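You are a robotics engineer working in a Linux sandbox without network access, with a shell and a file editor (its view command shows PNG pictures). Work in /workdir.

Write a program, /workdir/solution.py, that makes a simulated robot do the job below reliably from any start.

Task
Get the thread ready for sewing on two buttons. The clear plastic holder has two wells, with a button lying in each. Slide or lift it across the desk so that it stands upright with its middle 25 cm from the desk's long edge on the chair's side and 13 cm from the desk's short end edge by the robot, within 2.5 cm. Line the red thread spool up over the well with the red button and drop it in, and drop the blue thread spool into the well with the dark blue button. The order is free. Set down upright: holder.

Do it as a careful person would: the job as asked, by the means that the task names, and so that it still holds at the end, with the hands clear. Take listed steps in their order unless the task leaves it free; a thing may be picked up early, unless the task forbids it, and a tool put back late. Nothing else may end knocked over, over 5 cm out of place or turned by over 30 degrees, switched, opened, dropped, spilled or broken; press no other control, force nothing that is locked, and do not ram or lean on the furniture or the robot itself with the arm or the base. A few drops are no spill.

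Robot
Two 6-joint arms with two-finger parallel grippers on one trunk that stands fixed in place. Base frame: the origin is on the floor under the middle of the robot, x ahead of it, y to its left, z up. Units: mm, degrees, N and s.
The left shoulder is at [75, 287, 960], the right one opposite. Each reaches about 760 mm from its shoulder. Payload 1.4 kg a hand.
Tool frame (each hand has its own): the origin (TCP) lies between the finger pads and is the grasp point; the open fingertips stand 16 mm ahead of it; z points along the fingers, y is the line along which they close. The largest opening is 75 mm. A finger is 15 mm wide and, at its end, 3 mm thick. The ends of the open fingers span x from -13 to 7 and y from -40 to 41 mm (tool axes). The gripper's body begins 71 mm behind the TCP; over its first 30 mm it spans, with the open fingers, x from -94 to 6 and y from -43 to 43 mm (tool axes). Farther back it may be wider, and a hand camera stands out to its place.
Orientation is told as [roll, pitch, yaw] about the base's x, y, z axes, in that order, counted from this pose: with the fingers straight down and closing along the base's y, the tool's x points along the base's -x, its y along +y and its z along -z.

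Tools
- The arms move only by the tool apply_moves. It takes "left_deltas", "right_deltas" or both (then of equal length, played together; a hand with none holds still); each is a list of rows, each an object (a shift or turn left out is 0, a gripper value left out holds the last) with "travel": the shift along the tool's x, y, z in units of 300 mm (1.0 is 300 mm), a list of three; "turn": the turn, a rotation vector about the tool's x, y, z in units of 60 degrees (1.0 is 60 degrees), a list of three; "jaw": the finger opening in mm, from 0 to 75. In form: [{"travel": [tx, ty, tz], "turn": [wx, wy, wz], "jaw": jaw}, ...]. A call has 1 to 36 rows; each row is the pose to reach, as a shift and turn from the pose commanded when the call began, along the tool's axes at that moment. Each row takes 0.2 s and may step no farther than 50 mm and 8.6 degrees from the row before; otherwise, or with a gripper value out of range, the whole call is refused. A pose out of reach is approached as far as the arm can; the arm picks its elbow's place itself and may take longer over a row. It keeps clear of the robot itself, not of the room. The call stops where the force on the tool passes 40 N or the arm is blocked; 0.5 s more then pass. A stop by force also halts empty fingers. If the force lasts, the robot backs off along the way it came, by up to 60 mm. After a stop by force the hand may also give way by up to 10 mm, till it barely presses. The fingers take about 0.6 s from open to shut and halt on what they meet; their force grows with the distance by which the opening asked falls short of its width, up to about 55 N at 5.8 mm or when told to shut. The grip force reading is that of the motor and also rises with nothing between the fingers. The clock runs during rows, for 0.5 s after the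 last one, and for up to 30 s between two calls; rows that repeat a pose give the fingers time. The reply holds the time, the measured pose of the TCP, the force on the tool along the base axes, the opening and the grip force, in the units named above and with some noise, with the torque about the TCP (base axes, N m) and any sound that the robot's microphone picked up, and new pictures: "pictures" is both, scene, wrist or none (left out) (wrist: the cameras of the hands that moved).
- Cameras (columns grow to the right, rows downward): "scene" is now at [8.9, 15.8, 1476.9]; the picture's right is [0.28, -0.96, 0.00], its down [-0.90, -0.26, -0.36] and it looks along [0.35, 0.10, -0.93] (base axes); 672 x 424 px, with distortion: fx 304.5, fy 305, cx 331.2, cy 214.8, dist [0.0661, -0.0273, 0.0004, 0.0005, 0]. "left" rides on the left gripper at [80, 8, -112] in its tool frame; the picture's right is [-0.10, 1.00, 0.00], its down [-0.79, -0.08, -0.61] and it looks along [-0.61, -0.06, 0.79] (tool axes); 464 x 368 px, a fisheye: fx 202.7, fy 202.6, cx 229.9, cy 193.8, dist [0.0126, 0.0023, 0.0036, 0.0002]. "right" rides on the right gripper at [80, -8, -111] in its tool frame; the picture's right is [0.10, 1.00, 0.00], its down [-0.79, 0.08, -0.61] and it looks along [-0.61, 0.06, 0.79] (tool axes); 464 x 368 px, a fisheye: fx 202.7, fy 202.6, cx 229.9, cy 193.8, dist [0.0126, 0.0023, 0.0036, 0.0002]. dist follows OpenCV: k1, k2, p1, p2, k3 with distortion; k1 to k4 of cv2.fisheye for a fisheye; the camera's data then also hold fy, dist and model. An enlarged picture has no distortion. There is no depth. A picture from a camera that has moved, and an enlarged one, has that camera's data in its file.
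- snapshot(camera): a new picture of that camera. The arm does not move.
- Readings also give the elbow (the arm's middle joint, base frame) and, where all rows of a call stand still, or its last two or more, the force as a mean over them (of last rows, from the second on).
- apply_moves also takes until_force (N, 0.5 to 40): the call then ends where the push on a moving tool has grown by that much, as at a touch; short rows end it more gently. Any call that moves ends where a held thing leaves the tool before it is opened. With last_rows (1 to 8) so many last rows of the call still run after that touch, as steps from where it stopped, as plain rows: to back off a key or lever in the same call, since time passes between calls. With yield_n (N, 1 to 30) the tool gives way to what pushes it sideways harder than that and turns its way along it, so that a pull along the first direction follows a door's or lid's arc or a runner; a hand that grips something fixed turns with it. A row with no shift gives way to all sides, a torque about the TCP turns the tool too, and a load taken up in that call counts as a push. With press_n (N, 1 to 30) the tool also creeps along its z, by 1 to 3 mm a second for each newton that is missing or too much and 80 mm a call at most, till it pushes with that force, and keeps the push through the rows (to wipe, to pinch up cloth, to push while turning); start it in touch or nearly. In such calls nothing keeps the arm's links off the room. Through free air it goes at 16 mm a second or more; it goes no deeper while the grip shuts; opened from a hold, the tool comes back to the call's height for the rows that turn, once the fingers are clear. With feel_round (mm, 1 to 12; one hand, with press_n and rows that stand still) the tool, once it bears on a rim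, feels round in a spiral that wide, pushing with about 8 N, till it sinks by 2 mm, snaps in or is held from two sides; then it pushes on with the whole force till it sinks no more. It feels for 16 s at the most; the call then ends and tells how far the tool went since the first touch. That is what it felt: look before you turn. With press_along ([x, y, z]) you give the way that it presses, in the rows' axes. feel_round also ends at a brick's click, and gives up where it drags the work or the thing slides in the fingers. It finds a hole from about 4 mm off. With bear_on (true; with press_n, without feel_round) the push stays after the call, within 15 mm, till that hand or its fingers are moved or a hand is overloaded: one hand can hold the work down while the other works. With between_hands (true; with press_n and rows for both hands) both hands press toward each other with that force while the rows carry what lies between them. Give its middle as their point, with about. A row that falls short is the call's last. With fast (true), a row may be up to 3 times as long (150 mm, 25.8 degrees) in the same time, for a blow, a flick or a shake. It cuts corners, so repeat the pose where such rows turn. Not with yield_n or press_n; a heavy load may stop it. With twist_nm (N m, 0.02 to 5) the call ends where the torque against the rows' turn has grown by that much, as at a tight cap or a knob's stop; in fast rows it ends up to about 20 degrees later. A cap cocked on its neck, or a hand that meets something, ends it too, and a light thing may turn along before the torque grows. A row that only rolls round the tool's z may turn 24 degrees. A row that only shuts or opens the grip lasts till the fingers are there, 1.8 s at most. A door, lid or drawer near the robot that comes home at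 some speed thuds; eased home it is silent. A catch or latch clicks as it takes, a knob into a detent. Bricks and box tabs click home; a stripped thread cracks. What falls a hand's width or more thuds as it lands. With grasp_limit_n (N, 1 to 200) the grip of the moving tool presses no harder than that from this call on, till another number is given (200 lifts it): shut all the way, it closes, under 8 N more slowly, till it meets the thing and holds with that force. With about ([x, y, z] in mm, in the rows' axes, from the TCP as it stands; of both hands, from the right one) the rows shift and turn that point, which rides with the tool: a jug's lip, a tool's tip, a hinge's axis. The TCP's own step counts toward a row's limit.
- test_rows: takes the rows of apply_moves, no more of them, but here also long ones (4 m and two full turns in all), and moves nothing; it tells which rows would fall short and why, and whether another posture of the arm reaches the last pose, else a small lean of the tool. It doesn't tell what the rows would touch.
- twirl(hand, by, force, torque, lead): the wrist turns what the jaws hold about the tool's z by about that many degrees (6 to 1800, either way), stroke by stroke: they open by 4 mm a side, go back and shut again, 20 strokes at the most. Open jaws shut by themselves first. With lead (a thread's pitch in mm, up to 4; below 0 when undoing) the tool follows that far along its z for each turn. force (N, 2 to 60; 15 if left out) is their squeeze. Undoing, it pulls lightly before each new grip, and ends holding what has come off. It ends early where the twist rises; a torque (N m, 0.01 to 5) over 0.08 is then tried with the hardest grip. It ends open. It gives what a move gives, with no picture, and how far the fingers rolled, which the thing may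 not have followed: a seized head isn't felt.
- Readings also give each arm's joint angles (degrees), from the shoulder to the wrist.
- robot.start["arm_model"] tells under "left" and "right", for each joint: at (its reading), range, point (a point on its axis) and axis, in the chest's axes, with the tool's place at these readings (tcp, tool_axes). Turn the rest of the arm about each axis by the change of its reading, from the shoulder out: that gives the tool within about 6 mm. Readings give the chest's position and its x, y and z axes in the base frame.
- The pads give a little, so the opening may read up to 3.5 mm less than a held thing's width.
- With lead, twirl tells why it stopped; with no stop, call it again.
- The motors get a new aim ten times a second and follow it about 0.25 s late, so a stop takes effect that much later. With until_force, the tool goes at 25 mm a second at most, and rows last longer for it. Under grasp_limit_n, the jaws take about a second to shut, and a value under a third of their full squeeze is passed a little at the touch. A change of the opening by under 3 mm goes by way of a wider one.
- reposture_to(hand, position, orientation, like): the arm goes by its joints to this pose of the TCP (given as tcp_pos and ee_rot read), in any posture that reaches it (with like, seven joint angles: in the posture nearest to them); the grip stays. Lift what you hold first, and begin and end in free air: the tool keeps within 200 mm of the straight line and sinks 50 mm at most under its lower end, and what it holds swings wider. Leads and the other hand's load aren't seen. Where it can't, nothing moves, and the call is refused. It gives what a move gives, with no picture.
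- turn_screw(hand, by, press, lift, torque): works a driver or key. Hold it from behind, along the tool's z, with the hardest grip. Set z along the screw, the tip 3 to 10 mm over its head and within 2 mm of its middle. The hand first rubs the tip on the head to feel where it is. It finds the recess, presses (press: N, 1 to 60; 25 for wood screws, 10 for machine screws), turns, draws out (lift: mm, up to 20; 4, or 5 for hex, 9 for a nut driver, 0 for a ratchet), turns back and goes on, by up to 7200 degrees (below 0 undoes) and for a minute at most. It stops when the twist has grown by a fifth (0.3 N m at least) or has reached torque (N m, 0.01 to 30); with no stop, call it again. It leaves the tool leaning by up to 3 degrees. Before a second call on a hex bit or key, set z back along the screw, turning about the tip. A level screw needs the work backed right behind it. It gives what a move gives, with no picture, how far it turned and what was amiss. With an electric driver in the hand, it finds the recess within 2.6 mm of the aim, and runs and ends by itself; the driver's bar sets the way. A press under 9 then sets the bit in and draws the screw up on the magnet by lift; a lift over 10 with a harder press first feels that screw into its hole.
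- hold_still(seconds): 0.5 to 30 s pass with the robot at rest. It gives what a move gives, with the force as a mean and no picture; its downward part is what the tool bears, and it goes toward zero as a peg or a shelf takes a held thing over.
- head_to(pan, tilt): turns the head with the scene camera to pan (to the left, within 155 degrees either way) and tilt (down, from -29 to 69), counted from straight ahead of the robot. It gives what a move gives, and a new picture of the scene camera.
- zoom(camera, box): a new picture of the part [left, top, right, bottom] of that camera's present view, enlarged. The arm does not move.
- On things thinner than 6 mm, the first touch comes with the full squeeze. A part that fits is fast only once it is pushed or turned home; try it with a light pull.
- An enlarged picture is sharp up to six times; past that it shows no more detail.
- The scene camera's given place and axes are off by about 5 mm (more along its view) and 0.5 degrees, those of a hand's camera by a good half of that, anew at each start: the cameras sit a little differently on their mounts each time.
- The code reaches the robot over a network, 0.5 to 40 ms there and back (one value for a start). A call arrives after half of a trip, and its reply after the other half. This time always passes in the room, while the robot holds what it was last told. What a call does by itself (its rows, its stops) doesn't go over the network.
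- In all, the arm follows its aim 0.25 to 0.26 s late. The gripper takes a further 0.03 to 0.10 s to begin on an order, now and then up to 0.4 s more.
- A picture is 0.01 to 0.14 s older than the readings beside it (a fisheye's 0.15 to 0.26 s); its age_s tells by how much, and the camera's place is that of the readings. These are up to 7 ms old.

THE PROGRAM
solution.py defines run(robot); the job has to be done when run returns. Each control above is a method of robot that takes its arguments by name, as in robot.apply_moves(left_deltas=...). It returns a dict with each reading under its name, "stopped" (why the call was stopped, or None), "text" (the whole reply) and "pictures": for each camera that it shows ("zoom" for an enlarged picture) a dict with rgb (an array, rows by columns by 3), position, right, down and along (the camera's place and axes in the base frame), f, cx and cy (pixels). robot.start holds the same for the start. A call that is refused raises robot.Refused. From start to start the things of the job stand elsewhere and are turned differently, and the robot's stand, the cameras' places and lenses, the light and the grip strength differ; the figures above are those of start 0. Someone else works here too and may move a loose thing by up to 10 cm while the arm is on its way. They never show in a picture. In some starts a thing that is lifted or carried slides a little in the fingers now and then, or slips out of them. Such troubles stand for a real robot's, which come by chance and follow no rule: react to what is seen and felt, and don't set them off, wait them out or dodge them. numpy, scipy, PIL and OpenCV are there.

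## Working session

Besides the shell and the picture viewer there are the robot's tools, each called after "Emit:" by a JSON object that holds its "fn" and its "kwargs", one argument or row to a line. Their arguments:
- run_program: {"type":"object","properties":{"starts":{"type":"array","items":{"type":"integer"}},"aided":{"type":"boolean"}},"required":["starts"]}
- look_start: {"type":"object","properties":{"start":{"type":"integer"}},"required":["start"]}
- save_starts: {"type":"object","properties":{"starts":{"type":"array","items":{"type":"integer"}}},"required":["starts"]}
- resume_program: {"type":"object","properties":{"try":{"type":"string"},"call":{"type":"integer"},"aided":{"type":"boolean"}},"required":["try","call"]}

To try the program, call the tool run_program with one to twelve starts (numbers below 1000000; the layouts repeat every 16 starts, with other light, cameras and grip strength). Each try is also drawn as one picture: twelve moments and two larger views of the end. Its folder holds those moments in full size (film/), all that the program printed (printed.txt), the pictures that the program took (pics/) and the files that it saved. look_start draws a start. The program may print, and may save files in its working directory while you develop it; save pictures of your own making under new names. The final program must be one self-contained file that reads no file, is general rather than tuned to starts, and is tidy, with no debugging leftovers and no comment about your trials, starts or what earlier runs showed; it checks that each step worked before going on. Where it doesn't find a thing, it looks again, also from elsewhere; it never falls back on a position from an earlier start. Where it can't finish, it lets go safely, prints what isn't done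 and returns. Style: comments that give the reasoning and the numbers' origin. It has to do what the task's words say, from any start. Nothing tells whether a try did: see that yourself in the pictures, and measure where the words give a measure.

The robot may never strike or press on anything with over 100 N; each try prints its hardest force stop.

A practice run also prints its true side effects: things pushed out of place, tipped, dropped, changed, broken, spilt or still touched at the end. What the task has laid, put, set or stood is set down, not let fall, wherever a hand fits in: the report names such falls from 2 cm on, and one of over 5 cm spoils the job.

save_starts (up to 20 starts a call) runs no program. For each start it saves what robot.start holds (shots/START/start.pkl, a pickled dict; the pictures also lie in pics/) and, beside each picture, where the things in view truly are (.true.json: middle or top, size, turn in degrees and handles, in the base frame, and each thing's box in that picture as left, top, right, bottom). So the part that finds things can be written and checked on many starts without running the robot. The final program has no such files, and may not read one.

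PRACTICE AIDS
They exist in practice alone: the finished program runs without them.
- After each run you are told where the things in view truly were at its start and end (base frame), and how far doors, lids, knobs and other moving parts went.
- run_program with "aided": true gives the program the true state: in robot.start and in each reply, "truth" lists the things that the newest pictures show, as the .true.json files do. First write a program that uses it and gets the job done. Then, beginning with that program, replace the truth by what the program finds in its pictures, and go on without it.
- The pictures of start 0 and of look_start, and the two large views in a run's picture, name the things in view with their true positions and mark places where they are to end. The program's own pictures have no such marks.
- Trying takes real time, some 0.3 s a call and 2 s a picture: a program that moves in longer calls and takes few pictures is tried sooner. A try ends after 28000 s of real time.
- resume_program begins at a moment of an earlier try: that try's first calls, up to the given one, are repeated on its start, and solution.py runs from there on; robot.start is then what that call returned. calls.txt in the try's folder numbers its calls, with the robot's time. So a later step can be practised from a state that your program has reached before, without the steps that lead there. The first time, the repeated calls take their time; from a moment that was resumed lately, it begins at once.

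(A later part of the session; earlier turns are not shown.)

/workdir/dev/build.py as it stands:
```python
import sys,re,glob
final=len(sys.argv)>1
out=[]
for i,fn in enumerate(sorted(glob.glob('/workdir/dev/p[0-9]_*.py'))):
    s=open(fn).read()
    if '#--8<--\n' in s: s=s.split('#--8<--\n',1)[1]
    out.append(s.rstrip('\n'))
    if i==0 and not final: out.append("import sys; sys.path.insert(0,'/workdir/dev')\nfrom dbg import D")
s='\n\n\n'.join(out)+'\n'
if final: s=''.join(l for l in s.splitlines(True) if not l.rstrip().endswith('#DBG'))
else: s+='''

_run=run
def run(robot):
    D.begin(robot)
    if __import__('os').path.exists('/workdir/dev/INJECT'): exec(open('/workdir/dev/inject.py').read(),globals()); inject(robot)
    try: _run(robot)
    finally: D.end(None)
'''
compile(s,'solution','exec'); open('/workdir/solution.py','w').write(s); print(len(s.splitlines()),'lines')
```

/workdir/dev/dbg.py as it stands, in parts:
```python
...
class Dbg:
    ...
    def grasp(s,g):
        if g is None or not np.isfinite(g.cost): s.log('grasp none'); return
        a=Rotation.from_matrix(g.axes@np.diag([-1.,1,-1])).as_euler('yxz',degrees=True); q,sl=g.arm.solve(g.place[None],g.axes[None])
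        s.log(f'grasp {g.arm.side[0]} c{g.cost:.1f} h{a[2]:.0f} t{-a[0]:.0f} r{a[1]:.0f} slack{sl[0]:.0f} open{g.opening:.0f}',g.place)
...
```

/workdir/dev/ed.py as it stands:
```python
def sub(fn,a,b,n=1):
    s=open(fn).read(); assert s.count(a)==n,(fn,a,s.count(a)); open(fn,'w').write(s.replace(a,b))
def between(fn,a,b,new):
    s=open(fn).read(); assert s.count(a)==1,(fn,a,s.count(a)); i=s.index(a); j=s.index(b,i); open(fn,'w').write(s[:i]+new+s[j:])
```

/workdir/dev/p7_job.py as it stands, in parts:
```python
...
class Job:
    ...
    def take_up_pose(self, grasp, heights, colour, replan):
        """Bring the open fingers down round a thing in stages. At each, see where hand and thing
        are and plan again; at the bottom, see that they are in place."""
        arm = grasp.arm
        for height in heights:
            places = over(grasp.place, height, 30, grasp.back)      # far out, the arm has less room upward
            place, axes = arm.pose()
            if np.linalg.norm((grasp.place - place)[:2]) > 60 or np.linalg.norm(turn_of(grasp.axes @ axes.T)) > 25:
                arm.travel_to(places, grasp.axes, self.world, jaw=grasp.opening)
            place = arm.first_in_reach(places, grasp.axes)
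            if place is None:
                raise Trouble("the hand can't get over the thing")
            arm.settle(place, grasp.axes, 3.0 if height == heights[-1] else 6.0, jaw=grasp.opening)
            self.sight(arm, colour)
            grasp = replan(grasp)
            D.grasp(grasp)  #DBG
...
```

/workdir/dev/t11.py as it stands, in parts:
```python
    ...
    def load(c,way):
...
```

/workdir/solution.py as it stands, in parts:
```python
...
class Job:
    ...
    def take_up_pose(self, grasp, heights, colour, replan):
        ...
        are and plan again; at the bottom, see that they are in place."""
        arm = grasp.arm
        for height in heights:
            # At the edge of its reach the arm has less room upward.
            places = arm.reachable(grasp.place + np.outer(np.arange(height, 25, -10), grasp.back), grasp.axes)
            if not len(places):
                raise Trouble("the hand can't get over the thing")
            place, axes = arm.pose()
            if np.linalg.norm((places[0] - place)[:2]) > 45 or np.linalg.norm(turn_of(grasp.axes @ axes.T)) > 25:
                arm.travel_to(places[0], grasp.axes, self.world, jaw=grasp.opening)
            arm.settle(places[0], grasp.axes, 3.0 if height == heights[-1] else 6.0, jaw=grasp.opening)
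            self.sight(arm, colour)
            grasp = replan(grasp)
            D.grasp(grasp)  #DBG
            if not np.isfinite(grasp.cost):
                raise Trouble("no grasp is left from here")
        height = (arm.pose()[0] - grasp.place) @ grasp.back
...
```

```bash
cd /workdir/dev; python3 - <<'E'
from ed import *
sub('p7_job.py',"np.linalg.norm((grasp.place - place)[:2]) > 60","np.linalg.norm((places[0] - place)[:2]) > 45")
E
echo "goal near blue holder1 holder3" > INJECT; python3 build.py; cat t11.py | head -40
python3 - <<'E'
import pickle,glob
todo="goal near blue holder1 holder3".split()
for fn in sorted(glob.glob('/workdir/shots/*/start.pkl'),key=lambda f:int(f.split('/')[3])):
    s=pickle.load(open(fn,'rb')); k=abs(hash(tuple(s['left_tcp_pos']+s['right_tcp_pos'])))
    print(fn.split('/')[3],todo[k%5],end='; ')
E
```

```text
1744 lines
from t9 import *
import sys
from multiprocessing import Pool
def one(seed):
    rng=np.random.default_rng(seed); i=seed%16; w=mkworld(i); goal=w.goal()
    bob=w.desk.point([(440,282),(485,270),(529,282)]) if 0 else None
    what=rng.choice(['holder','holder2','red','blue'])
    for _ in range(100):
        w=mkworld(i); d=direction(rng.uniform(0,360))*rng.uniform(40,100); rot=rng.uniform(-30,30)
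        if what=='holder2': w.holder=Holder(goal,-45)
        if what.startswith('holder'): w.holder=w.holder.moved([d[0],d[1],rot]); t=w.holder
        else: w.spools[what]=w.spools[what].moved([d[0],d[1],rot]); t=w.spools[what]
        uv=w.desk.uv(t.centre)
        a,b=w.spools.values()
        if uv.min()>30 and all(w.holder.gap(s.hull()).min()>3 for s in (a,b)) and a.gap(b.hull()).min()>3: break
    log=[f'{seed} L{i} {what} uv{uv}']; fetches={c:0 for c in COLOURS}
    def load(c,way):
        g=min((plan_spool_grasp(a,w,c) for a in arms),key=lambda g:g.cost)
        if g.cost>9 and fetches[c]<2:
            f=min((plan_fetch_grasp(a,w,c) for a in arms),key=lambda g:g.cost)
            if np.isfinite(f.cost):
                s=plan_spot(f,w.spools[c],arms,w)
                if s.cost<(np.inf if way else min(g.cost-3,50)):
                    R=s.axes@f.axes.T; sp=w.spools[c]; w.spools[c]=Spool(c,s.place+R@(sp.centre-f.place),R@sp.axis); fetches[c]+=1
                    log.append(f'F{c[0]}{f.arm.side[0]}{f.cost:.0f}'); return True
        if np.isfinite(g.cost): log.append(f'{c[0]}{g.arm.side[0]}{g.cost:.0f}'); w.spools.pop(c); return True
        return False
    def step():
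        if np.linalg.norm(w.holder.centre-goal)>13:
            path=plan_holder_path(w,goal)
            if path is None:
                for c in sorted(w.spools,key=lambda c:plan_holder_path(w.without(c),goal) is None):
                    if load(c,True): return True
            g=min((plan_pinch(a,w,goal) for a in arms),key=lambda g:g.cost)
            if np.isfinite(g.cost): log.append(f'H{g.arm.side[0]}{g.cost:.0f}'+('!' if path is None else '')); w.holder=Holder(goal,w.holder.yaw); return True
        return any(load(c,False) for c in list(w.spools))
    for _ in range(10):
        if not step(): break
    ok=not w.spools and np.linalg.norm(w.holder.centre-goal)<13
    return ok,' '.join(log)
0 holder1; 1 holder3; 2 holder3; 3 holder1; 4 holder3; 5 holder1; 6 holder1; 7 holder3; 8 holder3; 9 near; 10 goal; 11 holder3; 12 goal; 13 blue; 14 near; 15 holder3; 16 near; 17 near; 18 goal; 19 holder3; 20 blue; 21 holder1; 22 holder3; 23 holder1; 24 blue; 25 holder3; 26 goal; 27 near; 28 holder1; 29 blue; 30 holder3; 31 near; 
```

Emit:
{"fn": "run_program", "kwargs": {
  "starts": [0,1,2,10,12,13,14,17],
  "aided": true
}}

```text
start 0: the program ran to its end; ended at 223 s after 119 calls; force stops 0; side effects: none; picture: runs/017_start0/film.png
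truly, at the start (base frame, mm): case holder middle [500.0, -86.0, 787.0], turned -45.0 degrees; sewing desk right end top [474.0, 163.0, 735.0], turned -45.0 degrees; thread spool middle [460.0, 177.0, 750.0], turned -60.0 degrees; case holder first cell top [479.0, -65.0, 739.0], turned -45.0 degrees; thread spool middle [552.0, 85.0, 750.0], turned -60.0 degrees; case holder second cell top [521.0, -106.0, 739.0], turned -45.0 degrees; coat button middle [479.0, -65.0, 741.0], turned -45.0 degrees
truly, at the end (base frame, mm): case holder middle [428.0, 35.0, 787.0], turned -45.0 degrees; sewing desk right end top [474.0, 163.0, 735.0], turned -45.0 degrees; thread spool middle [412.0, 64.0, 771.0], turned 32.0 degrees; case holder first cell top [407.0, 56.0, 739.0], turned -45.0 degrees; thread spool middle [433.0, 14.0, 771.0], turned 41.0 degrees; case holder second cell top [449.0, 14.0, 739.0], turned -45.0 degrees; handwheel middle [653.0, 335.0, 957.0], turned to -0.0 degrees (shut 0.0, open 360.0); bobbin winder latch middle [672.0, 354.0, 1027.0], slid to 0.0 (shut 0.0, open 7.0); bobbin winder shaft middle [691.0, 373.0, 1023.0], turned to -0.0 degrees (shut 0.0, open 360.0); sewing machine power switch middle [641.0, 360.0, 821.0], slid to -0.0 (shut 0.0, open 10.0); speed slider middle [704.0, 471.0, 814.0], slid to 0.0 (shut 0.0, open 58.0)
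truly, parts that move: handwheel turns from 0 (shut) to 360 (open) degrees: -0 at the start, -0 to -0 on the way, -0 at the end; bobbin winder latch slides from 0 (shut) to 7 (open) mm: 0 at the start, 0 to 0 on the way, 0 at the end; sewing machine power switch slides from 0 (shut) to 10 (open) mm: -0 at the start, -0 to -0 on the way, -0 at the end; bobbin winder shaft turns from 0 (shut) to 360 (open) degrees: -0 at the start, -0 to -0 on the way, -0 at the end; speed slider slides from 0 (shut) to 58 (open) mm: 0 at the start, 0 to 0 on the way, 0 at the end; dot stitch key slides from 0 (shut) to 2 (open) mm: -0 at the start, -0 to -0 on the way, -0 at the end; button stitch key slides from 0 (shut) to 2 (open) mm: -0 at the start, -0 to -0 on the way, -0 at the end; cross stitch key slides from 0 (shut) to 2 (open) mm: -0 at the start, -0 to -0 on the way, -0 at the end
scenario holder1
Done.

start 1: the program ran to its end; ended at 300 s after 174 calls; force stops 0; side effects: none; picture: runs/017_start1/film.png
truly, at the start (base frame, mm): case holder middle [603.0, -138.0, 787.0], turned -45.0 degrees; sewing desk right end top [474.0, 163.0, 735.0], turned -45.0 degrees; thread spool middle [460.0, 177.0, 750.0], turned -60.0 degrees; case holder first cell top [582.0, -117.0, 739.0], turned -45.0 degrees; thread spool middle [552.0, 85.0, 750.0], turned -60.0 degrees
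truly, at the end (base frame, mm): case holder middle [420.0, 41.0, 787.0], turned -46.0 degrees; sewing desk right end top [474.0, 163.0, 735.0], turned -45.0 degrees; thread spool middle [394.0, 71.0, 769.0], turned -78.0 degrees; case holder first cell top [399.0, 62.0, 739.0], turned -46.0 degrees; thread spool middle [451.0, 24.0, 771.0], turned -101.0 degrees; case holder second cell top [440.0, 20.0, 739.0], turned -46.0 degrees; handwheel middle [653.0, 335.0, 957.0], turned to -0.0 degrees (shut 0.0, open 360.0); bobbin winder latch middle [672.0, 354.0, 1027.0], slid to 0.0 (shut 0.0, open 7.0); bobbin winder shaft middle [691.0, 373.0, 1023.0], turned to -0.0 degrees (shut 0.0, open 360.0); sewing machine power switch middle [641.0, 360.0, 821.0], slid to -0.0 (shut 0.0, open 10.0); speed slider middle [704.0, 471.0, 814.0], slid to 0.0 (shut 0.0, open 58.0)
truly, parts that move: handwheel turns from 0 (shut) to 360 (open) degrees: -0 at the start, -0 to -0 on the way, -0 at the end; bobbin winder latch slides from 0 (shut) to 7 (open) mm: 0 at the start, 0 to 0 on the way, 0 at the end; bobbin winder shaft turns from 0 (shut) to 360 (open) degrees: -0 at the start, -0 to -0 on the way, -0 at the end; sewing machine power switch slides from 0 (shut) to 10 (open) mm: -0 at the start, -0 to -0 on the way, -0 at the end; speed slider slides from 0 (shut) to 58 (open) mm: 0 at the start, 0 to 0 on the way, 0 at the end; dot stitch key slides from 0 (shut) to 2 (open) mm: -0 at the start, -0 to -0 on the way, -0 at the end; button stitch key slides from 0 (shut) to 2 (open) mm: -0 at the start, -0 to -0 on the way, -0 at the end; cross stitch key slides from 0 (shut) to 2 (open) mm: -0 at the start, -0 to -0 on the way, -0 at the end
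scenario holder3
Done.

start 2: the program ran to its end; ended at 340 s after 186 calls; force stops 0; side effects: none; picture: runs/017_start2/film.png
truly, at the start (base frame, mm): case holder middle [472.0, -67.0, 787.0], turned -45.0 degrees; sewing desk right end top [544.0, 163.0, 735.0], turned -45.0 degrees; thread spool middle [530.0, 177.0, 750.0], turned -60.0 degrees; case holder first cell top [451.0, -46.0, 739.0], turned -45.0 degrees; thread spool middle [622.0, 85.0, 750.0], turned -60.0 degrees; case holder second cell top [493.0, -88.0, 739.0], turned -45.0 degrees; coat button middle [451.0, -46.0, 741.0], turned -45.0 degrees
truly, at the end (base frame, mm): case holder middle [492.0, 42.0, 787.0], turned -45.0 degrees; sewing desk right end top [544.0, 163.0, 735.0], turned -45.0 degrees; thread spool middle [457.0, 61.0, 770.0], turned 11.0 degrees; case holder first cell top [471.0, 63.0, 739.0], turned -45.0 degrees; thread spool middle [509.0, 8.0, 771.0], turned -27.0 degrees; case holder second cell top [513.0, 21.0, 739.0], turned -45.0 degrees; handwheel middle [724.0, 335.0, 957.0], turned to -0.0 degrees (shut 0.0, open 360.0); bobbin winder latch middle [743.0, 355.0, 1027.0], slid to 0.0 (shut 0.0, open 7.0); bobbin winder shaft middle [761.0, 373.0, 1023.0], turned to -0.0 degrees (shut 0.0, open 360.0); sewing machine power switch middle [712.0, 360.0, 821.0], slid to -0.0 (shut 0.0, open 10.0)
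truly, parts that move: handwheel turns from 0 (shut) to 360 (open) degrees: -0 at the start, -0 to -0 on the way, -0 at the end; bobbin winder latch slides from 0 (shut) to 7 (open) mm: 0 at the start, 0 to 0 on the way, 0 at the end; bobbin winder shaft turns from 0 (shut) to 360 (open) degrees: -0 at the start, -0 to -0 on the way, -0 at the end; sewing machine power switch slides from 0 (shut) to 10 (open) mm: -0 at the start, -0 to -0 on the way, -0 at the end; dot stitch key slides from 0 (shut) to 2 (open) mm: -0 at the start, -0 to -0 on the way, -0 at the end; button stitch key slides from 0 (shut) to 2 (open) mm: -0 at the start, -0 to -0 on the way, -0 at the end; speed slider slides from 0 (shut) to 58 (open) mm: 0 at the start, 0 to 0 on the way, 0 at the end
scenario holder3
Done.

start 10: the program ran to its end; ended at 210 s after 125 calls; force stops 0; side effects: none; picture: runs/017_start10/film.png
truly, at the start (base frame, mm): case holder middle [545.0, -149.0, 787.0], turned -45.0 degrees; sewing desk right end top [474.0, 163.0, 735.0], turned -45.0 degrees; thread spool middle [460.0, 177.0, 750.0], turned -60.0 degrees; case holder first cell top [524.0, -128.0, 739.0], turned -45.0 degrees; thread spool middle [552.0, 85.0, 750.0], turned -60.0 degrees; case holder second cell top [566.0, -170.0, 739.0], turned -45.0 degrees; handwheel middle [653.0, 335.0, 957.0], turned to -0.0 degrees (shut 0.0, open 360.0); bobbin winder latch middle [672.0, 355.0, 1027.0], slid to 0.0 (shut 0.0, open 7.0); bobbin winder shaft middle [691.0, 373.0, 1023.0], turned to -0.0 degrees (shut 0.0, open 360.0); sewing machine power switch middle [641.0, 360.0, 821.0], slid to -0.0 (shut 0.0, open 10.0)
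truly, at the end (base frame, mm): case holder middle [422.0, 35.0, 787.0], turned -44.0 degrees; sewing desk right end top [474.0, 163.0, 735.0], turned -45.0 degrees; thread spool middle [410.0, 54.0, 771.0], turned 39.0 degrees; case holder first cell top [401.0, 55.0, 739.0], turned -44.0 degrees; thread spool middle [446.0, 6.0, 771.0], turned -140.0 degrees; case holder second cell top [443.0, 14.0, 739.0], turned -44.0 degrees; handwheel middle [653.0, 335.0, 957.0], turned to -0.0 degrees (shut 0.0, open 360.0); bobbin winder latch middle [672.0, 355.0, 1027.0], slid to 0.0 (shut 0.0, open 7.0); bobbin winder shaft middle [691.0, 373.0, 1023.0], turned to -0.0 degrees (shut 0.0, open 360.0); sewing machine power switch middle [641.0, 360.0, 821.0], slid to -0.0 (shut 0.0, open 10.0); speed slider middle [704.0, 472.0, 814.0], slid to 0.0 (shut 0.0, open 58.0)
truly, parts that move: handwheel turns from 0 (shut) to 360 (open) degrees: -0 at the start, -0 to -0 on the way, -0 at the end; bobbin winder latch slides from 0 (shut) to 7 (open) mm: 0 at the start, 0 to 0 on the way, 0 at the end; bobbin winder shaft turns from 0 (shut) to 360 (open) degrees: -0 at the start, -0 to -0 on the way, -0 at the end; sewing machine power switch slides from 0 (shut) to 10 (open) mm: -0 at the start, -0 to -0 on the way, -0 at the end; speed slider slides from 0 (shut) to 58 (open) mm: 0 at the start, 0 to 0 on the way, 0 at the end; dot stitch key slides from 0 (shut) to 2 (open) mm: -0 at the start, -0 to -0 on the way, -0 at the end; button stitch key slides from 0 (shut) to 2 (open) mm: -0 at the start, -0 to -0 on the way, -0 at the end; cross stitch key slides from 0 (shut) to 2 (open) mm: -0 at the start, -0 to -0 on the way, -0 at the end
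scenario goal
Done.

start 12: the program ran to its end; ended at 213 s after 128 calls; force stops 0; side effects: none; picture: runs/017_start12/film.png
truly, at the start (base frame, mm): case holder middle [605.0, -63.0, 787.0], turned -45.0 degrees; sewing desk right end top [474.0, 163.0, 735.0], turned -45.0 degrees; thread spool middle [460.0, 177.0, 750.0], turned -60.0 degrees; case holder first cell top [584.0, -42.0, 739.0], turned -45.0 degrees; thread spool middle [552.0, 85.0, 750.0], turned -60.0 degrees; case holder second cell top [625.0, -84.0, 739.0], turned -45.0 degrees; coat button middle [584.0, -42.0, 741.0], turned -45.0 degrees
truly, at the end (base frame, mm): case holder middle [431.0, 37.0, 787.0], turned -44.0 degrees; sewing desk right end top [474.0, 163.0, 735.0], turned -45.0 degrees; thread spool middle [412.0, 59.0, 773.0], turned -81.0 degrees; case holder first cell top [410.0, 57.0, 739.0], turned -44.0 degrees; thread spool middle [446.0, 8.0, 771.0], turned 122.0 degrees; case holder second cell top [452.0, 16.0, 739.0], turned -44.0 degrees; handwheel middle [653.0, 335.0, 957.0], turned to -0.0 degrees (shut 0.0, open 360.0); bobbin winder latch middle [672.0, 354.0, 1027.0], slid to 0.0 (shut 0.0, open 7.0); bobbin winder shaft middle [691.0, 373.0, 1023.0], turned to -0.0 degrees (shut 0.0, open 360.0); sewing machine power switch middle [641.0, 360.0, 821.0], slid to -0.0 (shut 0.0, open 10.0); speed slider middle [704.0, 471.0, 814.0], slid to 0.0 (shut 0.0, open 58.0)
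truly, parts that move: handwheel turns from 0 (shut) to 360 (open) degrees: -0 at the start, -0 to -0 on the way, -0 at the end; bobbin winder latch slides from 0 (shut) to 7 (open) mm: 0 at the start, 0 to 0 on the way, 0 at the end; sewing machine power switch slides from 0 (shut) to 10 (open) mm: -0 at the start, -0 to -0 on the way, -0 at the end; bobbin winder shaft turns from 0 (shut) to 360 (open) degrees: -0 at the start, -0 to -0 on the way, -0 at the end; speed slider slides from 0 (shut) to 58 (open) mm: 0 at the start, 0 to 0 on the way, 0 at the end; dot stitch key slides from 0 (shut) to 2 (open) mm: -0 at the start, -0 to -0 on the way, -0 at the end; button stitch key slides from 0 (shut) to 2 (open) mm: -0 at the start, -0 to -0 on the way, -0 at the end; cross stitch key slides from 0 (shut) to 2 (open) mm: -0 at the start, -0 to -0 on the way, -0 at the end
scenario goal
Done.

start 13: the program ran to its end; ended at 301 s after 167 calls; force stops 0; side effects: none; picture: runs/017_start13/film.png
truly, at the start (base frame, mm): case holder middle [665.0, -251.0, 787.0], turned -45.0 degrees; sewing desk right end top [544.0, 92.0, 735.0], turned -45.0 degrees; thread spool middle [530.0, 106.0, 750.0], turned -60.0 degrees; case holder first cell top [644.0, -231.0, 739.0], turned -45.0 degrees; thread spool middle [622.0, 14.0, 750.0], turned -60.0 degrees; case holder second cell top [686.0, -272.0, 739.0], turned -45.0 degrees; handwheel middle [724.0, 264.0, 957.0], turned to -0.0 degrees (shut 0.0, open 360.0); bobbin winder latch middle [743.0, 284.0, 1027.0], slid to 0.0 (shut 0.0, open 7.0)
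truly, at the end (base frame, mm): case holder middle [494.0, -28.0, 787.0], turned -45.0 degrees; sewing desk right end top [544.0, 92.0, 735.0], turned -45.0 degrees; thread spool middle [463.0, -2.0, 771.0], turned 39.0 degrees; case holder first cell top [473.0, -8.0, 739.0], turned -45.0 degrees; thread spool middle [528.0, -47.0, 771.0], turned 24.0 degrees; case holder second cell top [515.0, -49.0, 739.0], turned -45.0 degrees; handwheel middle [724.0, 264.0, 957.0], turned to -0.0 degrees (shut 0.0, open 360.0); bobbin winder latch middle [743.0, 284.0, 1027.0], slid to 0.0 (shut 0.0, open 7.0)
truly, parts that move: handwheel turns from 0 (shut) to 360 (open) degrees: -0 at the start, -0 to -0 on the way, -0 at the end; bobbin winder latch slides from 0 (shut) to 7 (open) mm: 0 at the start, 0 to 0 on the way, 0 at the end; dot stitch key slides from 0 (shut) to 2 (open) mm: -0 at the start, -0 to -0 on the way, -0 at the end; sewing machine power switch slides from 0 (shut) to 10 (open) mm: -0 at the start, -0 to -0 on the way, -0 at the end; bobbin winder shaft turns from 0 (shut) to 360 (open) degrees: -0 at the start, -0 to -0 on the way, -0 at the end; speed slider slides from 0 (shut) to 58 (open) mm: 0 at the start, 0 to 0 on the way, 0 at the end
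scenario blue
Done.

start 14: the program ran to its end; ended at 233 s after 129 calls; force stops 0; side effects: none; picture: runs/017_start14/film.png
truly, at the start (base frame, mm): case holder middle [604.0, -113.0, 787.0], turned -45.0 degrees; sewing desk right end top [509.0, 127.0, 735.0], turned -45.0 degrees; thread spool middle [495.0, 142.0, 750.0], turned -60.0 degrees; case holder first cell top [583.0, -92.0, 739.0], turned -45.0 degrees; thread spool middle [587.0, 50.0, 750.0], turned -60.0 degrees; case holder second cell top [625.0, -134.0, 739.0], turned -45.0 degrees; coat button middle [583.0, -92.0, 741.0], turned -45.0 degrees
truly, at the end (base frame, mm): case holder middle [460.0, 3.0, 787.0], turned -45.0 degrees; sewing desk right end top [509.0, 127.0, 735.0], turned -45.0 degrees; thread spool middle [444.0, 37.0, 771.0], turned 15.0 degrees; case holder first cell top [439.0, 24.0, 739.0], turned -45.0 degrees; thread spool middle [477.0, -14.0, 771.0], turned 1.0 degrees; case holder second cell top [481.0, -18.0, 739.0], turned -45.0 degrees; handwheel middle [688.0, 300.0, 957.0], turned to -0.0 degrees (shut 0.0, open 360.0); bobbin winder latch middle [708.0, 319.0, 1027.0], slid to 0.0 (shut 0.0, open 7.0); bobbin winder shaft middle [726.0, 338.0, 1023.0], turned to -0.0 degrees (shut 0.0, open 360.0); sewing machine power switch middle [677.0, 325.0, 821.0], slid to -0.0 (shut 0.0, open 10.0)
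truly, parts that move: handwheel turns from 0 (shut) to 360 (open) degrees: -0 at the start, -0 to -0 on the way, -0 at the end; bobbin winder latch slides from 0 (shut) to 7 (open) mm: 0 at the start, 0 to 0 on the way, 0 at the end; sewing machine power switch slides from 0 (shut) to 10 (open) mm: -0 at the start, -0 to -0 on the way, -0 at the end; bobbin winder shaft turns from 0 (shut) to 360 (open) degrees: -0 at the start, -0 to -0 on the way, -0 at the end; dot stitch key slides from 0 (shut) to 2 (open) mm: -0 at the start, -0 to -0 on the way, -0 at the end; button stitch key slides from 0 (shut) to 2 (open) mm: -0 at the start, -0 to -0 on the way, -0 at the end; cross stitch key slides from 0 (shut) to 2 (open) mm: -0 at the start, -0 to -0 on the way, -0 at the end; speed slider slides from 0 (shut) to 58 (open) mm: 0 at the start, 0 to 0 on the way, 0 at the end
scenario near
Done.

start 17: the program ran to its end; ended at 204 s after 103 calls; force stops 0; side effects: none; picture: runs/017_start17/film.png
truly, at the start (base frame, mm): case holder middle [603.0, -138.0, 787.0], turned -45.0 degrees; sewing desk right end top [474.0, 163.0, 735.0], turned -45.0 degrees; thread spool middle [460.0, 177.0, 750.0], turned -60.0 degrees; case holder first cell top [582.0, -117.0, 739.0], turned -45.0 degrees; thread spool middle [552.0, 85.0, 750.0], turned -60.0 degrees; case holder second cell top [624.0, -158.0, 739.0], turned -45.0 degrees
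truly, at the end (base frame, mm): case holder middle [423.0, 41.0, 787.0], turned -45.0 degrees; sewing desk right end top [474.0, 163.0, 735.0], turned -45.0 degrees; thread spool middle [412.0, 65.0, 769.0], turned 0.0 degrees; case holder first cell top [402.0, 62.0, 739.0], turned -45.0 degrees; thread spool middle [444.0, 23.0, 771.0], turned 46.0 degrees; case holder second cell top [444.0, 20.0, 739.0], turned -45.0 degrees; handwheel middle [653.0, 335.0, 957.0], turned to -0.0 degrees (shut 0.0, open 360.0); bobbin winder latch middle [672.0, 355.0, 1027.0], slid to 0.0 (shut 0.0, open 7.0); bobbin winder shaft middle [691.0, 373.0, 1023.0], turned to -0.0 degrees (shut 0.0, open 360.0); sewing machine power switch middle [641.0, 360.0, 821.0], slid to -0.0 (shut 0.0, open 10.0); speed slider middle [704.0, 472.0, 814.0], slid to 0.0 (shut 0.0, open 58.0)
truly, parts that move: handwheel turns from 0 (shut) to 360 (open) degrees: -0 at the start, -0 to -0 on the way, -0 at the end; bobbin winder latch slides from 0 (shut) to 7 (open) mm: 0 at the start, 0 to 0 on the way, 0 at the end; bobbin winder shaft turns from 0 (shut) to 360 (open) degrees: -0 at the start, -0 to -0 on the way, -0 at the end; sewing machine power switch slides from 0 (shut) to 10 (open) mm: -0 at the start, -0 to -0 on the way, -0 at the end; speed slider slides from 0 (shut) to 58 (open) mm: 0 at the start, 0 to 0 on the way, 0 at the end; dot stitch key slides from 0 (shut) to 2 (open) mm: -0 at the start, -0 to -0 on the way, -0 at the end; button stitch key slides from 0 (shut) to 2 (open) mm: -0 at the start, -0 to -0 on the way, -0 at the end; cross stitch key slides from 0 (shut) to 2 (open) mm: -0 at the start, -0 to -0 on the way, -0 at the end
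scenario near
Done.
```

```bash
cd /workdir/dev; for r in 0 1 2 10 12 13 14 17; do echo "== $r"; grep -E "TROUBLE|STOP|TEXT|INJECT|touch" /workdir/runs/017_start$r/dbg.txt | cut -c1-150; done
```

```text
== 0
  0   0.0 INJECT holder1
 28  62.6 touch right height -0.30
 31  70.3 INJECT moved [-4.7 57.8  0. ]
 53 118.2 touch right height 0.60
== 1
  0   0.0 INJECT holder3
 33  62.5 touch right height 4.40
 93 162.3 touch right height -1.00
 96 170.3 INJECT moved [-40.5 -30.7   0. ]
 96 170.3 INJECT no alarms
118 206.6 TROUBLE the hand's camera doesn't show the thing where it was
167 289.8 touch right height -0.50
== 2
  0   0.0 INJECT holder3
 30  59.9 touch right height 1.80
 89 158.9 touch right height -0.10
 92 166.9 INJECT moved [ 34.6 -20.6   0. ]
 92 166.9 INJECT no alarms
116 221.7 touch left height -2.00
148 278.2 touch right height 0.30
== 10
  0   0.0 INJECT goal
 26  42.9 touch left height 7.90
 29  50.9 INJECT moved [   1.6 -113.9    0. ]
 85 145.3 touch right height 7.00
== 12
  0   0.0 INJECT goal
 27  44.0 touch left height 1.10
 30  51.7 INJECT moved [ -40. -101.    0.]
 89 149.8 touch right height -0.20
== 13
  0   0.0 INJECT blue
 33  59.0 touch right height 1.10
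 95 158.5 touch left height -0.10
 98 168.0 INJECT moved [49.5 60.1  0. ]
101 182.9 TROUBLE the hand's camera doesn't show the thing where it was
131 242.5 touch left height -1.40
== 14
  0   0.0 INJECT near
 30  58.7 touch right height 2.90
 59 117.6 touch left height -0.10
 62 125.5 INJECT moved [  8.1 -52.8   0. ]
== 17
  0   0.0 INJECT near
 31  57.9 touch right height 0.70
 38  67.9 INJECT moved [   0.3 -180.6    0. ]
```

```bash
cd /workdir/dev; mv INJECT INJECT.off; ls SHOTS 2>/dev/null; python3 build.py
```

```text
1744 lines
```

Emit:
{"fn": "run_program", "kwargs": {
  "starts": [1000,2001,3002,4003,5004,6005,7006,8007]
}}

```text
start 1000: the program ran to its end; ended at 233 s after 129 calls; force stops 0; side effects: none; picture: runs/018_start1000/film.png
truly, at the start (base frame, mm): case holder middle [633.0, -235.0, 787.0], turned -45.0 degrees; sewing desk right end top [509.0, 127.0, 735.0], turned -45.0 degrees; thread spool middle [495.0, 142.0, 750.0], turned -60.0 degrees; case holder first cell top [612.0, -214.0, 739.0], turned -45.0 degrees; thread spool middle [587.0, 50.0, 750.0], turned -60.0 degrees; handwheel middle [688.0, 300.0, 957.0], turned to -0.0 degrees (shut 0.0, open 360.0); bobbin winder latch middle [708.0, 319.0, 1027.0], slid to 0.0 (shut 0.0, open 7.0); bobbin winder shaft middle [726.0, 338.0, 1023.0], turned to -0.0 degrees (shut 0.0, open 360.0); sewing machine power switch middle [677.0, 325.0, 821.0], slid to -0.0 (shut 0.0, open 10.0)
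truly, at the end (base frame, mm): case holder middle [467.0, 5.0, 787.0], turned -45.0 degrees; sewing desk right end top [509.0, 127.0, 735.0], turned -45.0 degrees; thread spool middle [442.0, 21.0, 771.0], turned 41.0 degrees; case holder first cell top [446.0, 26.0, 739.0], turned -45.0 degrees; thread spool middle [492.0, -1.0, 767.0], turned 55.0 degrees; case holder second cell top [488.0, -15.0, 739.0], turned -45.0 degrees; handwheel middle [688.0, 300.0, 957.0], turned to -0.0 degrees (shut 0.0, open 360.0); bobbin winder latch middle [708.0, 319.0, 1027.0], slid to 0.0 (shut 0.0, open 7.0); bobbin winder shaft middle [726.0, 338.0, 1023.0], turned to -0.0 degrees (shut 0.0, open 360.0); sewing machine power switch middle [677.0, 325.0, 821.0], slid to -0.0 (shut 0.0, open 10.0)
truly, parts that move: handwheel turns from 0 (shut) to 360 (open) degrees: -0 at the start, -0 to -0 on the way, -0 at the end; bobbin winder latch slides from 0 (shut) to 7 (open) mm: 0 at the start, 0 to 0 on the way, 0 at the end; bobbin winder shaft turns from 0 (shut) to 360 (open) degrees: -0 at the start, -0 to -0 on the way, -0 at the end; sewing machine power switch slides from 0 (shut) to 10 (open) mm: -0 at the start, -0 to -0 on the way, -0 at the end; dot stitch key slides from 0 (shut) to 2 (open) mm: -0 at the start, -0 to -0 on the way, -0 at the end; button stitch key slides from 0 (shut) to 2 (open) mm: -0 at the start, -0 to -0 on the way, -0 at the end; cross stitch key slides from 0 (shut) to 2 (open) mm: -0 at the start, -0 to -0 on the way, -0 at the end; speed slider slides from 0 (shut) to 58 (open) mm: 0 at the start, 0 to 0 on the way, 0 at the end
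Done.

start 2001: the program ran to its end; ended at 179 s after 105 calls; force stops 0; side effects: none; picture: runs/018_start2001/film.png
truly, at the start (base frame, mm): case holder middle [603.0, -138.0, 787.0], turned -45.0 degrees; sewing desk right end top [474.0, 163.0, 735.0], turned -45.0 degrees; thread spool middle [460.0, 177.0, 750.0], turned -60.0 degrees; case holder first cell top [582.0, -117.0, 739.0], turned -45.0 degrees; thread spool middle [552.0, 85.0, 750.0], turned -60.0 degrees; case holder second cell top [624.0, -158.0, 739.0], turned -45.0 degrees
truly, at the end (base frame, mm): case holder middle [436.0, 39.0, 787.0], turned -45.0 degrees; sewing desk right end top [474.0, 163.0, 735.0], turned -45.0 degrees; thread spool middle [420.0, 62.0, 771.0], turned 59.0 degrees; case holder first cell top [415.0, 60.0, 739.0], turned -45.0 degrees; thread spool middle [469.0, 20.0, 770.0], turned 70.0 degrees; case holder second cell top [456.0, 18.0, 739.0], turned -45.0 degrees; handwheel middle [653.0, 335.0, 957.0], turned to -0.0 degrees (shut 0.0, open 360.0); bobbin winder latch middle [672.0, 355.0, 1027.0], slid to 0.0 (shut 0.0, open 7.0); bobbin winder shaft middle [691.0, 373.0, 1023.0], turned to -0.0 degrees (shut 0.0, open 360.0); sewing machine power switch middle [641.0, 360.0, 821.0], slid to -0.0 (shut 0.0, open 10.0); speed slider middle [704.0, 472.0, 814.0], slid to 0.0 (shut 0.0, open 58.0)
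truly, parts that move: handwheel turns from 0 (shut) to 360 (open) degrees: -0 at the start, -0 to -0 on the way, -0 at the end; bobbin winder latch slides from 0 (shut) to 7 (open) mm: 0 at the start, 0 to 0 on the way, 0 at the end; sewing machine power switch slides from 0 (shut) to 10 (open) mm: -0 at the start, -0 to -0 on the way, -0 at the end; bobbin winder shaft turns from 0 (shut) to 360 (open) degrees: -0 at the start, -0 to -0 on the way, -0 at the end; speed slider slides from 0 (shut) to 58 (open) mm: 0 at the start, 0 to 0 on the way, 0 at the end; dot stitch key slides from 0 (shut) to 2 (open) mm: -0 at the start, -0 to -0 on the way, -0 at the end; button stitch key slides from 0 (shut) to 2 (open) mm: -0 at the start, -0 to -0 on the way, -0 at the end; cross stitch key slides from 0 (shut) to 2 (open) mm: -0 at the start, -0 to -0 on the way, -0 at the end
Done.

start 3002: the program ran to its end; ended at 155 s after 96 calls; force stops 0; side effects: none; picture: runs/018_start3002/film.png
truly, at the start (base frame, mm): case holder middle [545.0, -149.0, 787.0], turned -45.0 degrees; sewing desk right end top [474.0, 163.0, 735.0], turned -45.0 degrees; thread spool middle [460.0, 177.0, 750.0], turned -60.0 degrees; case holder first cell top [524.0, -128.0, 739.0], turned -45.0 degrees; thread spool middle [552.0, 85.0, 750.0], turned -60.0 degrees; case holder second cell top [566.0, -170.0, 739.0], turned -45.0 degrees; handwheel middle [653.0, 335.0, 957.0], turned to -0.0 degrees (shut 0.0, open 360.0); bobbin winder latch middle [672.0, 355.0, 1027.0], slid to 0.0 (shut 0.0, open 7.0); bobbin winder shaft middle [691.0, 373.0, 1023.0], turned to -0.0 degrees (shut 0.0, open 360.0); sewing machine power switch middle [641.0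, 360.0, 821.0], slid to -0.0 (shut 0.0, open 10.0)
truly, at the end (base frame, mm): case holder middle [425.0, 39.0, 787.0], turned -45.0 degrees; sewing desk right end top [474.0, 163.0, 735.0], turned -45.0 degrees; thread spool middle [397.0, 53.0, 770.0], turned 24.0 degrees; case holder first cell top [404.0, 60.0, 739.0], turned -45.0 degrees; thread spool middle [445.0, 16.0, 774.0], turned -32.0 degrees; case holder second cell top [445.0, 18.0, 739.0], turned -45.0 degrees; handwheel middle [653.0, 335.0, 957.0], turned to -0.0 degrees (shut 0.0, open 360.0); bobbin winder latch middle [672.0, 355.0, 1027.0], slid to 0.0 (shut 0.0, open 7.0); bobbin winder shaft middle [691.0, 373.0, 1023.0], turned to -0.0 degrees (shut 0.0, open 360.0); sewing machine power switch middle [641.0, 360.0, 821.0], slid to -0.0 (shut 0.0, open 10.0); speed slider middle [704.0, 472.0, 814.0], slid to 0.0 (shut 0.0, open 58.0)
truly, parts that move: handwheel turns from 0 (shut) to 360 (open) degrees: -0 at the start, -0 to -0 on the way, -0 at the end; bobbin winder latch slides from 0 (shut) to 7 (open) mm: 0 at the start, 0 to 0 on the way, 0 at the end; bobbin winder shaft turns from 0 (shut) to 360 (open) degrees: -0 at the start, -0 to -0 on the way, -0 at the end; sewing machine power switch slides from 0 (shut) to 10 (open) mm: -0 at the start, -0 to -0 on the way, -0 at the end; speed slider slides from 0 (shut) to 58 (open) mm: 0 at the start, 0 to 0 on the way, 0 at the end; dot stitch key slides from 0 (shut) to 2 (open) mm: -0 at the start, -0 to -0 on the way, -0 at the end; button stitch key slides from 0 (shut) to 2 (open) mm: -0 at the start, -0 to -0 on the way, -0 at the end; cross stitch key slides from 0 (shut) to 2 (open) mm: -0 at the start, -0 to -0 on the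 way, -0 at the end
Done.

start 4003: the program ran to its end; ended at 223 s after 127 calls; force stops 0; side effects: none; picture: runs/018_start4003/film.png
truly, at the start (base frame, mm): case holder middle [521.0, -193.0, 787.0], turned -45.0 degrees; sewing desk right end top [509.0, 127.0, 735.0], turned -45.0 degrees; thread spool middle [495.0, 142.0, 750.0], turned -60.0 degrees; case holder first cell top [500.0, -172.0, 739.0], turned -45.0 degrees; thread spool middle [587.0, 50.0, 750.0], turned -60.0 degrees; case holder second cell top [542.0, -214.0, 739.0], turned -45.0 degrees; handwheel middle [688.0, 300.0, 957.0], turned to -0.0 degrees (shut 0.0, open 360.0); bobbin winder latch middle [708.0, 319.0, 1027.0], slid to 0.0 (shut 0.0, open 7.0); bobbin winder shaft middle [726.0, 338.0, 1023.0], turned to -0.0 degrees (shut 0.0, open 360.0); sewing machine power switch middle [677.0, 325.0, 821.0], slid to -0.0 (shut 0.0, open 10.0)
truly, at the end (base frame, mm): case holder middle [455.0, 0.0, 787.0], turned -45.0 degrees; sewing desk right end top [509.0, 127.0, 735.0], turned -45.0 degrees; thread spool middle [435.0, 29.0, 770.0], turned 48.0 degrees; case holder first cell top [434.0, 21.0, 739.0], turned -45.0 degrees; thread spool middle [470.0, -32.0, 771.0], turned 48.0 degrees; case holder second cell top [476.0, -21.0, 739.0], turned -45.0 degrees; handwheel middle [688.0, 300.0, 957.0], turned to -0.0 degrees (shut 0.0, open 360.0); bobbin winder latch middle [708.0, 319.0, 1027.0], slid to 0.0 (shut 0.0, open 7.0); bobbin winder shaft middle [726.0, 338.0, 1023.0], turned to -0.0 degrees (shut 0.0, open 360.0); sewing machine power switch middle [677.0, 325.0, 821.0], slid to -0.0 (shut 0.0, open 10.0)
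truly, parts that move: handwheel turns from 0 (shut) to 360 (open) degrees: -0 at the start, -0 to -0 on the way, -0 at the end; bobbin winder latch slides from 0 (shut) to 7 (open) mm: 0 at the start, 0 to 0 on the way, 0 at the end; bobbin winder shaft turns from 0 (shut) to 360 (open) degrees: -0 at the start, -0 to -0 on the way, -0 at the end; sewing machine power switch slides from 0 (shut) to 10 (open) mm: -0 at the start, -0 to -0 on the way, -0 at the end; dot stitch key slides from 0 (shut) to 2 (open) mm: -0 at the start, -0 to -0 on the way, -0 at the end; button stitch key slides from 0 (shut) to 2 (open) mm: -0 at the start, -0 to -0 on the way, -0 at the end; cross stitch key slides from 0 (shut) to 2 (open) mm: -0 at the start, -0 to -0 on the way, -0 at the end; speed slider slides from 0 (shut) to 58 (open) mm: 0 at the start, 0 to 0 on the way, 0 at the end
Done.

start 5004: the program ran to its end; ended at 169 s after 98 calls; force stops 0; side effects: none; picture: runs/018_start5004/film.png
truly, at the start (base frame, mm): case holder middle [605.0, -63.0, 787.0], turned -45.0 degrees; sewing desk right end top [474.0, 163.0, 735.0], turned -45.0 degrees; thread spool middle [460.0, 177.0, 750.0], turned -60.0 degrees; case holder first cell top [584.0, -42.0, 739.0], turned -45.0 degrees; thread spool middle [552.0, 85.0, 750.0], turned -60.0 degrees; coat button middle [584.0, -42.0, 741.0], turned -45.0 degrees; embroidery hoop middle [727.0, -283.0, 739.0], turned 55.0 degrees; bobbin middle [688.0, -26.0, 741.0], turned -45.0 degrees; bobbin middle [665.0, 14.0, 741.0], turned -45.0 degrees; bobbin middle [728.0, -49.0, 741.0], turned -45.0 degrees
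truly, at the end (base frame, mm): case holder middle [431.0, 40.0, 787.0], turned -45.0 degrees; sewing desk right end top [474.0, 163.0, 735.0], turned -45.0 degrees; thread spool middle [405.0, 60.0, 771.0], turned 38.0 degrees; case holder first cell top [410.0, 61.0, 739.0], turned -45.0 degrees; thread spool middle [463.0, 26.0, 771.0], turned 102.0 degrees; case holder second cell top [452.0, 19.0, 739.0], turned -45.0 degrees; handwheel middle [653.0, 335.0, 957.0], turned to -0.0 degrees (shut 0.0, open 360.0); bobbin winder latch middle [672.0, 354.0, 1027.0], slid to 0.0 (shut 0.0, open 7.0); bobbin winder shaft middle [691.0, 373.0, 1023.0], turned to -0.0 degrees (shut 0.0, open 360.0); sewing machine power switch middle [641.0, 360.0, 821.0], slid to -0.0 (shut 0.0, open 10.0); speed slider middle [704.0, 471.0, 814.0], slid to 0.0 (shut 0.0, open 58.0)
truly, parts that move: handwheel turns from 0 (shut) to 360 (open) degrees: -0 at the start, -0 to -0 on the way, -0 at the end; bobbin winder latch slides from 0 (shut) to 7 (open) mm: 0 at the start, 0 to 0 on the way, 0 at the end; bobbin winder shaft turns from 0 (shut) to 360 (open) degrees: -0 at the start, -0 to -0 on the way, -0 at the end; sewing machine power switch slides from 0 (shut) to 10 (open) mm: -0 at the start, -0 to -0 on the way, -0 at the end; speed slider slides from 0 (shut) to 58 (open) mm: 0 at the start, 0 to 0 on the way, 0 at the end; dot stitch key slides from 0 (shut) to 2 (open) mm: -0 at the start, -0 to -0 on the way, -0 at the end; button stitch key slides from 0 (shut) to 2 (open) mm: -0 at the start, -0 to -0 on the way, -0 at the end; cross stitch key slides from 0 (shut) to 2 (open) mm: -0 at the start, -0 to -0 on the way, -0 at the end
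Done.

start 6005: the program ran to its end; ended at 163 s after 98 calls; force stops 0; side effects: none; picture: runs/018_start6005/film.png
truly, at the start (base frame, mm): case holder middle [617.0, -165.0, 787.0], turned -45.0 degrees; sewing desk right end top [474.0, 163.0, 735.0], turned -45.0 degrees; thread spool middle [460.0, 177.0, 750.0], turned -60.0 degrees; case holder first cell top [596.0, -144.0, 739.0], turned -45.0 degrees; thread spool middle [552.0, 85.0, 750.0], turned -60.0 degrees; case holder second cell top [638.0, -186.0, 739.0], turned -45.0 degrees; handwheel middle [653.0, 335.0, 957.0], turned to -0.0 degrees (shut 0.0, open 360.0); bobbin winder latch middle [672.0, 354.0, 1027.0], slid to 0.0 (shut 0.0, open 7.0); bobbin winder shaft middle [691.0, 373.0, 1023.0], turned to -0.0 degrees (shut 0.0, open 360.0); sewing machine power switch middle [641.0, 360.0, 821.0], slid to -0.0 (shut 0.0, open 10.0); coat button middle [596.0, -144.0, 741.0], turned -45.0 degrees
truly, at the end (base frame, mm): case holder middle [421.0, 33.0, 787.0], turned -45.0 degrees; sewing desk right end top [474.0, 163.0, 735.0], turned -45.0 degrees; thread spool middle [400.0, 54.0, 771.0], turned 34.0 degrees; case holder first cell top [400.0, 54.0, 739.0], turned -45.0 degrees; thread spool middle [428.0, 8.0, 771.0], turned 45.0 degrees; case holder second cell top [442.0, 13.0, 739.0], turned -45.0 degrees; handwheel middle [653.0, 335.0, 957.0], turned to -0.0 degrees (shut 0.0, open 360.0); bobbin winder latch middle [672.0, 354.0, 1027.0], slid to 0.0 (shut 0.0, open 7.0); bobbin winder shaft middle [691.0, 373.0, 1023.0], turned to -0.0 degrees (shut 0.0, open 360.0); sewing machine power switch middle [641.0, 360.0, 821.0], slid to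 -0.0 (shut 0.0, open 10.0); speed slider middle [704.0, 471.0, 814.0], slid to 0.0 (shut 0.0, open 58.0)
truly, parts that move: handwheel turns from 0 (shut) to 360 (open) degrees: -0 at the start, -0 to -0 on the way, -0 at the end; bobbin winder latch slides from 0 (shut) to 7 (open) mm: 0 at the start, 0 to 0 on the way, 0 at the end; bobbin winder shaft turns from 0 (shut) to 360 (open) degrees: -0 at the start, -0 to -0 on the way, -0 at the end; sewing machine power switch slides from 0 (shut) to 10 (open) mm: -0 at the start, -0 to -0 on the way, -0 at the end; speed slider slides from 0 (shut) to 58 (open) mm: 0 at the start, 0 to 0 on the way, 0 at the end; dot stitch key slides from 0 (shut) to 2 (open) mm: -0 at the start, -0 to -0 on the way, -0 at the end; button stitch key slides from 0 (shut) to 2 (open) mm: -0 at the start, -0 to -0 on the way, -0 at the end; cross stitch key slides from 0 (shut) to 2 (open) mm: -0 at the start, -0 to -0 on the way, -0 at the end
Done.

start 7006: the program ran to its end; ended at 231 s after 136 calls; force stops 0; side effects: none; picture: runs/018_start7006/film.png
truly, at the start (base frame, mm): case holder middle [604.0, -113.0, 787.0], turned -45.0 degrees; sewing desk right end top [509.0, 127.0, 735.0], turned -45.0 degrees; thread spool middle [495.0, 142.0, 750.0], turned -60.0 degrees; case holder first cell top [583.0, -92.0, 739.0], turned -45.0 degrees; thread spool middle [587.0, 50.0, 750.0], turned -60.0 degrees; case holder second cell top [625.0, -134.0, 739.0], turned -45.0 degrees; handwheel middle [688.0, 300.0, 957.0], turned to -0.0 degrees (shut 0.0, open 360.0); bobbin winder latch middle [708.0, 319.0, 1027.0], slid to 0.0 (shut 0.0, open 7.0); coat button middle [583.0, -92.0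, 741.0], turned -45.0 degrees; bobbin winder shaft middle [726.0, 338.0, 1023.0], turned to -0.0 degrees (shut 0.0, open 360.0); sewing machine power switch middle [677.0, 325.0, 821.0], slid to -0.0 (shut 0.0, open 10.0)
truly, at the end (base frame, mm): case holder middle [463.0, -2.0, 787.0], turned -44.0 degrees; sewing desk right end top [509.0, 127.0, 735.0], turned -45.0 degrees; thread spool middle [442.0, 3.0, 770.0], turned 25.0 degrees; case holder first cell top [442.0, 19.0, 739.0], turned -44.0 degrees; thread spool middle [485.0, -30.0, 771.0], turned 59.0 degrees; case holder second cell top [484.0, -23.0, 739.0], turned -44.0 degrees; handwheel middle [688.0, 300.0, 957.0], turned to -0.0 degrees (shut 0.0, open 360.0); bobbin winder latch middle [708.0, 319.0, 1027.0], slid to 0.0 (shut 0.0, open 7.0); bobbin winder shaft middle [726.0, 338.0, 1023.0], turned to -0.0 degrees (shut 0.0, open 360.0); sewing machine power switch middle [677.0, 325.0, 821.0], slid to -0.0 (shut 0.0, open 10.0)
truly, parts that move: handwheel turns from 0 (shut) to 360 (open) degrees: -0 at the start, -0 to -0 on the way, -0 at the end; bobbin winder latch slides from 0 (shut) to 7 (open) mm: 0 at the start, 0 to 0 on the way, 0 at the end; bobbin winder shaft turns from 0 (shut) to 360 (open) degrees: -0 at the start, -0 to -0 on the way, -0 at the end; sewing machine power switch slides from 0 (shut) to 10 (open) mm: -0 at the start, -0 to -0 on the way, -0 at the end; dot stitch key slides from 0 (shut) to 2 (open) mm: -0 at the start, -0 to -0 on the way, -0 at the end; button stitch key slides from 0 (shut) to 2 (open) mm: -0 at the start, -0 to -0 on the way, -0 at the end; cross stitch key slides from 0 (shut) to 2 (open) mm: -0 at the start, -0 to -0 on the way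, -0 at the end; speed slider slides from 0 (shut) to 58 (open) mm: 0 at the start, 0 to 0 on the way, 0 at the end
Done.

start 8007: the program ran to its end; ended at 245 s after 127 calls; force stops 0; side effects: none; picture: runs/018_start8007/film.png
truly, at the start (base frame, mm): case holder middle [672.0, -18.0, 787.0], turned -45.0 degrees; sewing desk right end top [544.0, 163.0, 735.0], turned -45.0 degrees; thread spool middle [530.0, 177.0, 750.0], turned -60.0 degrees; case holder first cell top [651.0, 2.0, 739.0], turned -45.0 degrees; thread spool middle [622.0, 85.0, 750.0], turned -60.0 degrees; coat button middle [693.0, -39.0, 741.0], turned -45.0 degrees; coat button middle [651.0, 2.0, 741.0], turned -45.0 degrees; embroidery hoop middle [798.0, -283.0, 739.0], turned 55.0 degrees
truly, at the end (base frame, mm): case holder middle [492.0, 44.0, 787.0], turned -45.0 degrees; sewing desk right end top [544.0, 163.0, 735.0], turned -45.0 degrees; thread spool middle [477.0, 60.0, 770.0], turned 60.0 degrees; case holder first cell top [472.0, 65.0, 739.0], turned -45.0 degrees; thread spool middle [504.0, 16.0, 769.0], turned -87.0 degrees; case holder second cell top [513.0, 23.0, 739.0], turned -45.0 degrees; handwheel middle [724.0, 335.0, 957.0], turned to -0.0 degrees (shut 0.0, open 360.0); bobbin winder latch middle [743.0, 354.0, 1027.0], slid to 0.0 (shut 0.0, open 7.0); bobbin winder shaft middle [762.0, 373.0, 1023.0], turned to -0.0 degrees (shut 0.0, open 360.0)
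truly, parts that move: handwheel turns from 0 (shut) to 360 (open) degrees: -0 at the start, -0 to -0 on the way, -0 at the end; bobbin winder latch slides from 0 (shut) to 7 (open) mm: 0 at the start, 0 to 0 on the way, 0 at the end; bobbin winder shaft turns from 0 (shut) to 360 (open) degrees: -0 at the start, -0 to -0 on the way, -0 at the end; dot stitch key slides from 0 (shut) to 2 (open) mm: -0 at the start, -0 to -0 on the way, -0 at the end; sewing machine power switch slides from 0 (shut) to 10 (open) mm: -0 at the start, -0 to -0 on the way, -0 at the end; speed slider slides from 0 (shut) to 58 (open) mm: 0 at the start, 0 to 0 on the way, 0 at the end
Done.
```

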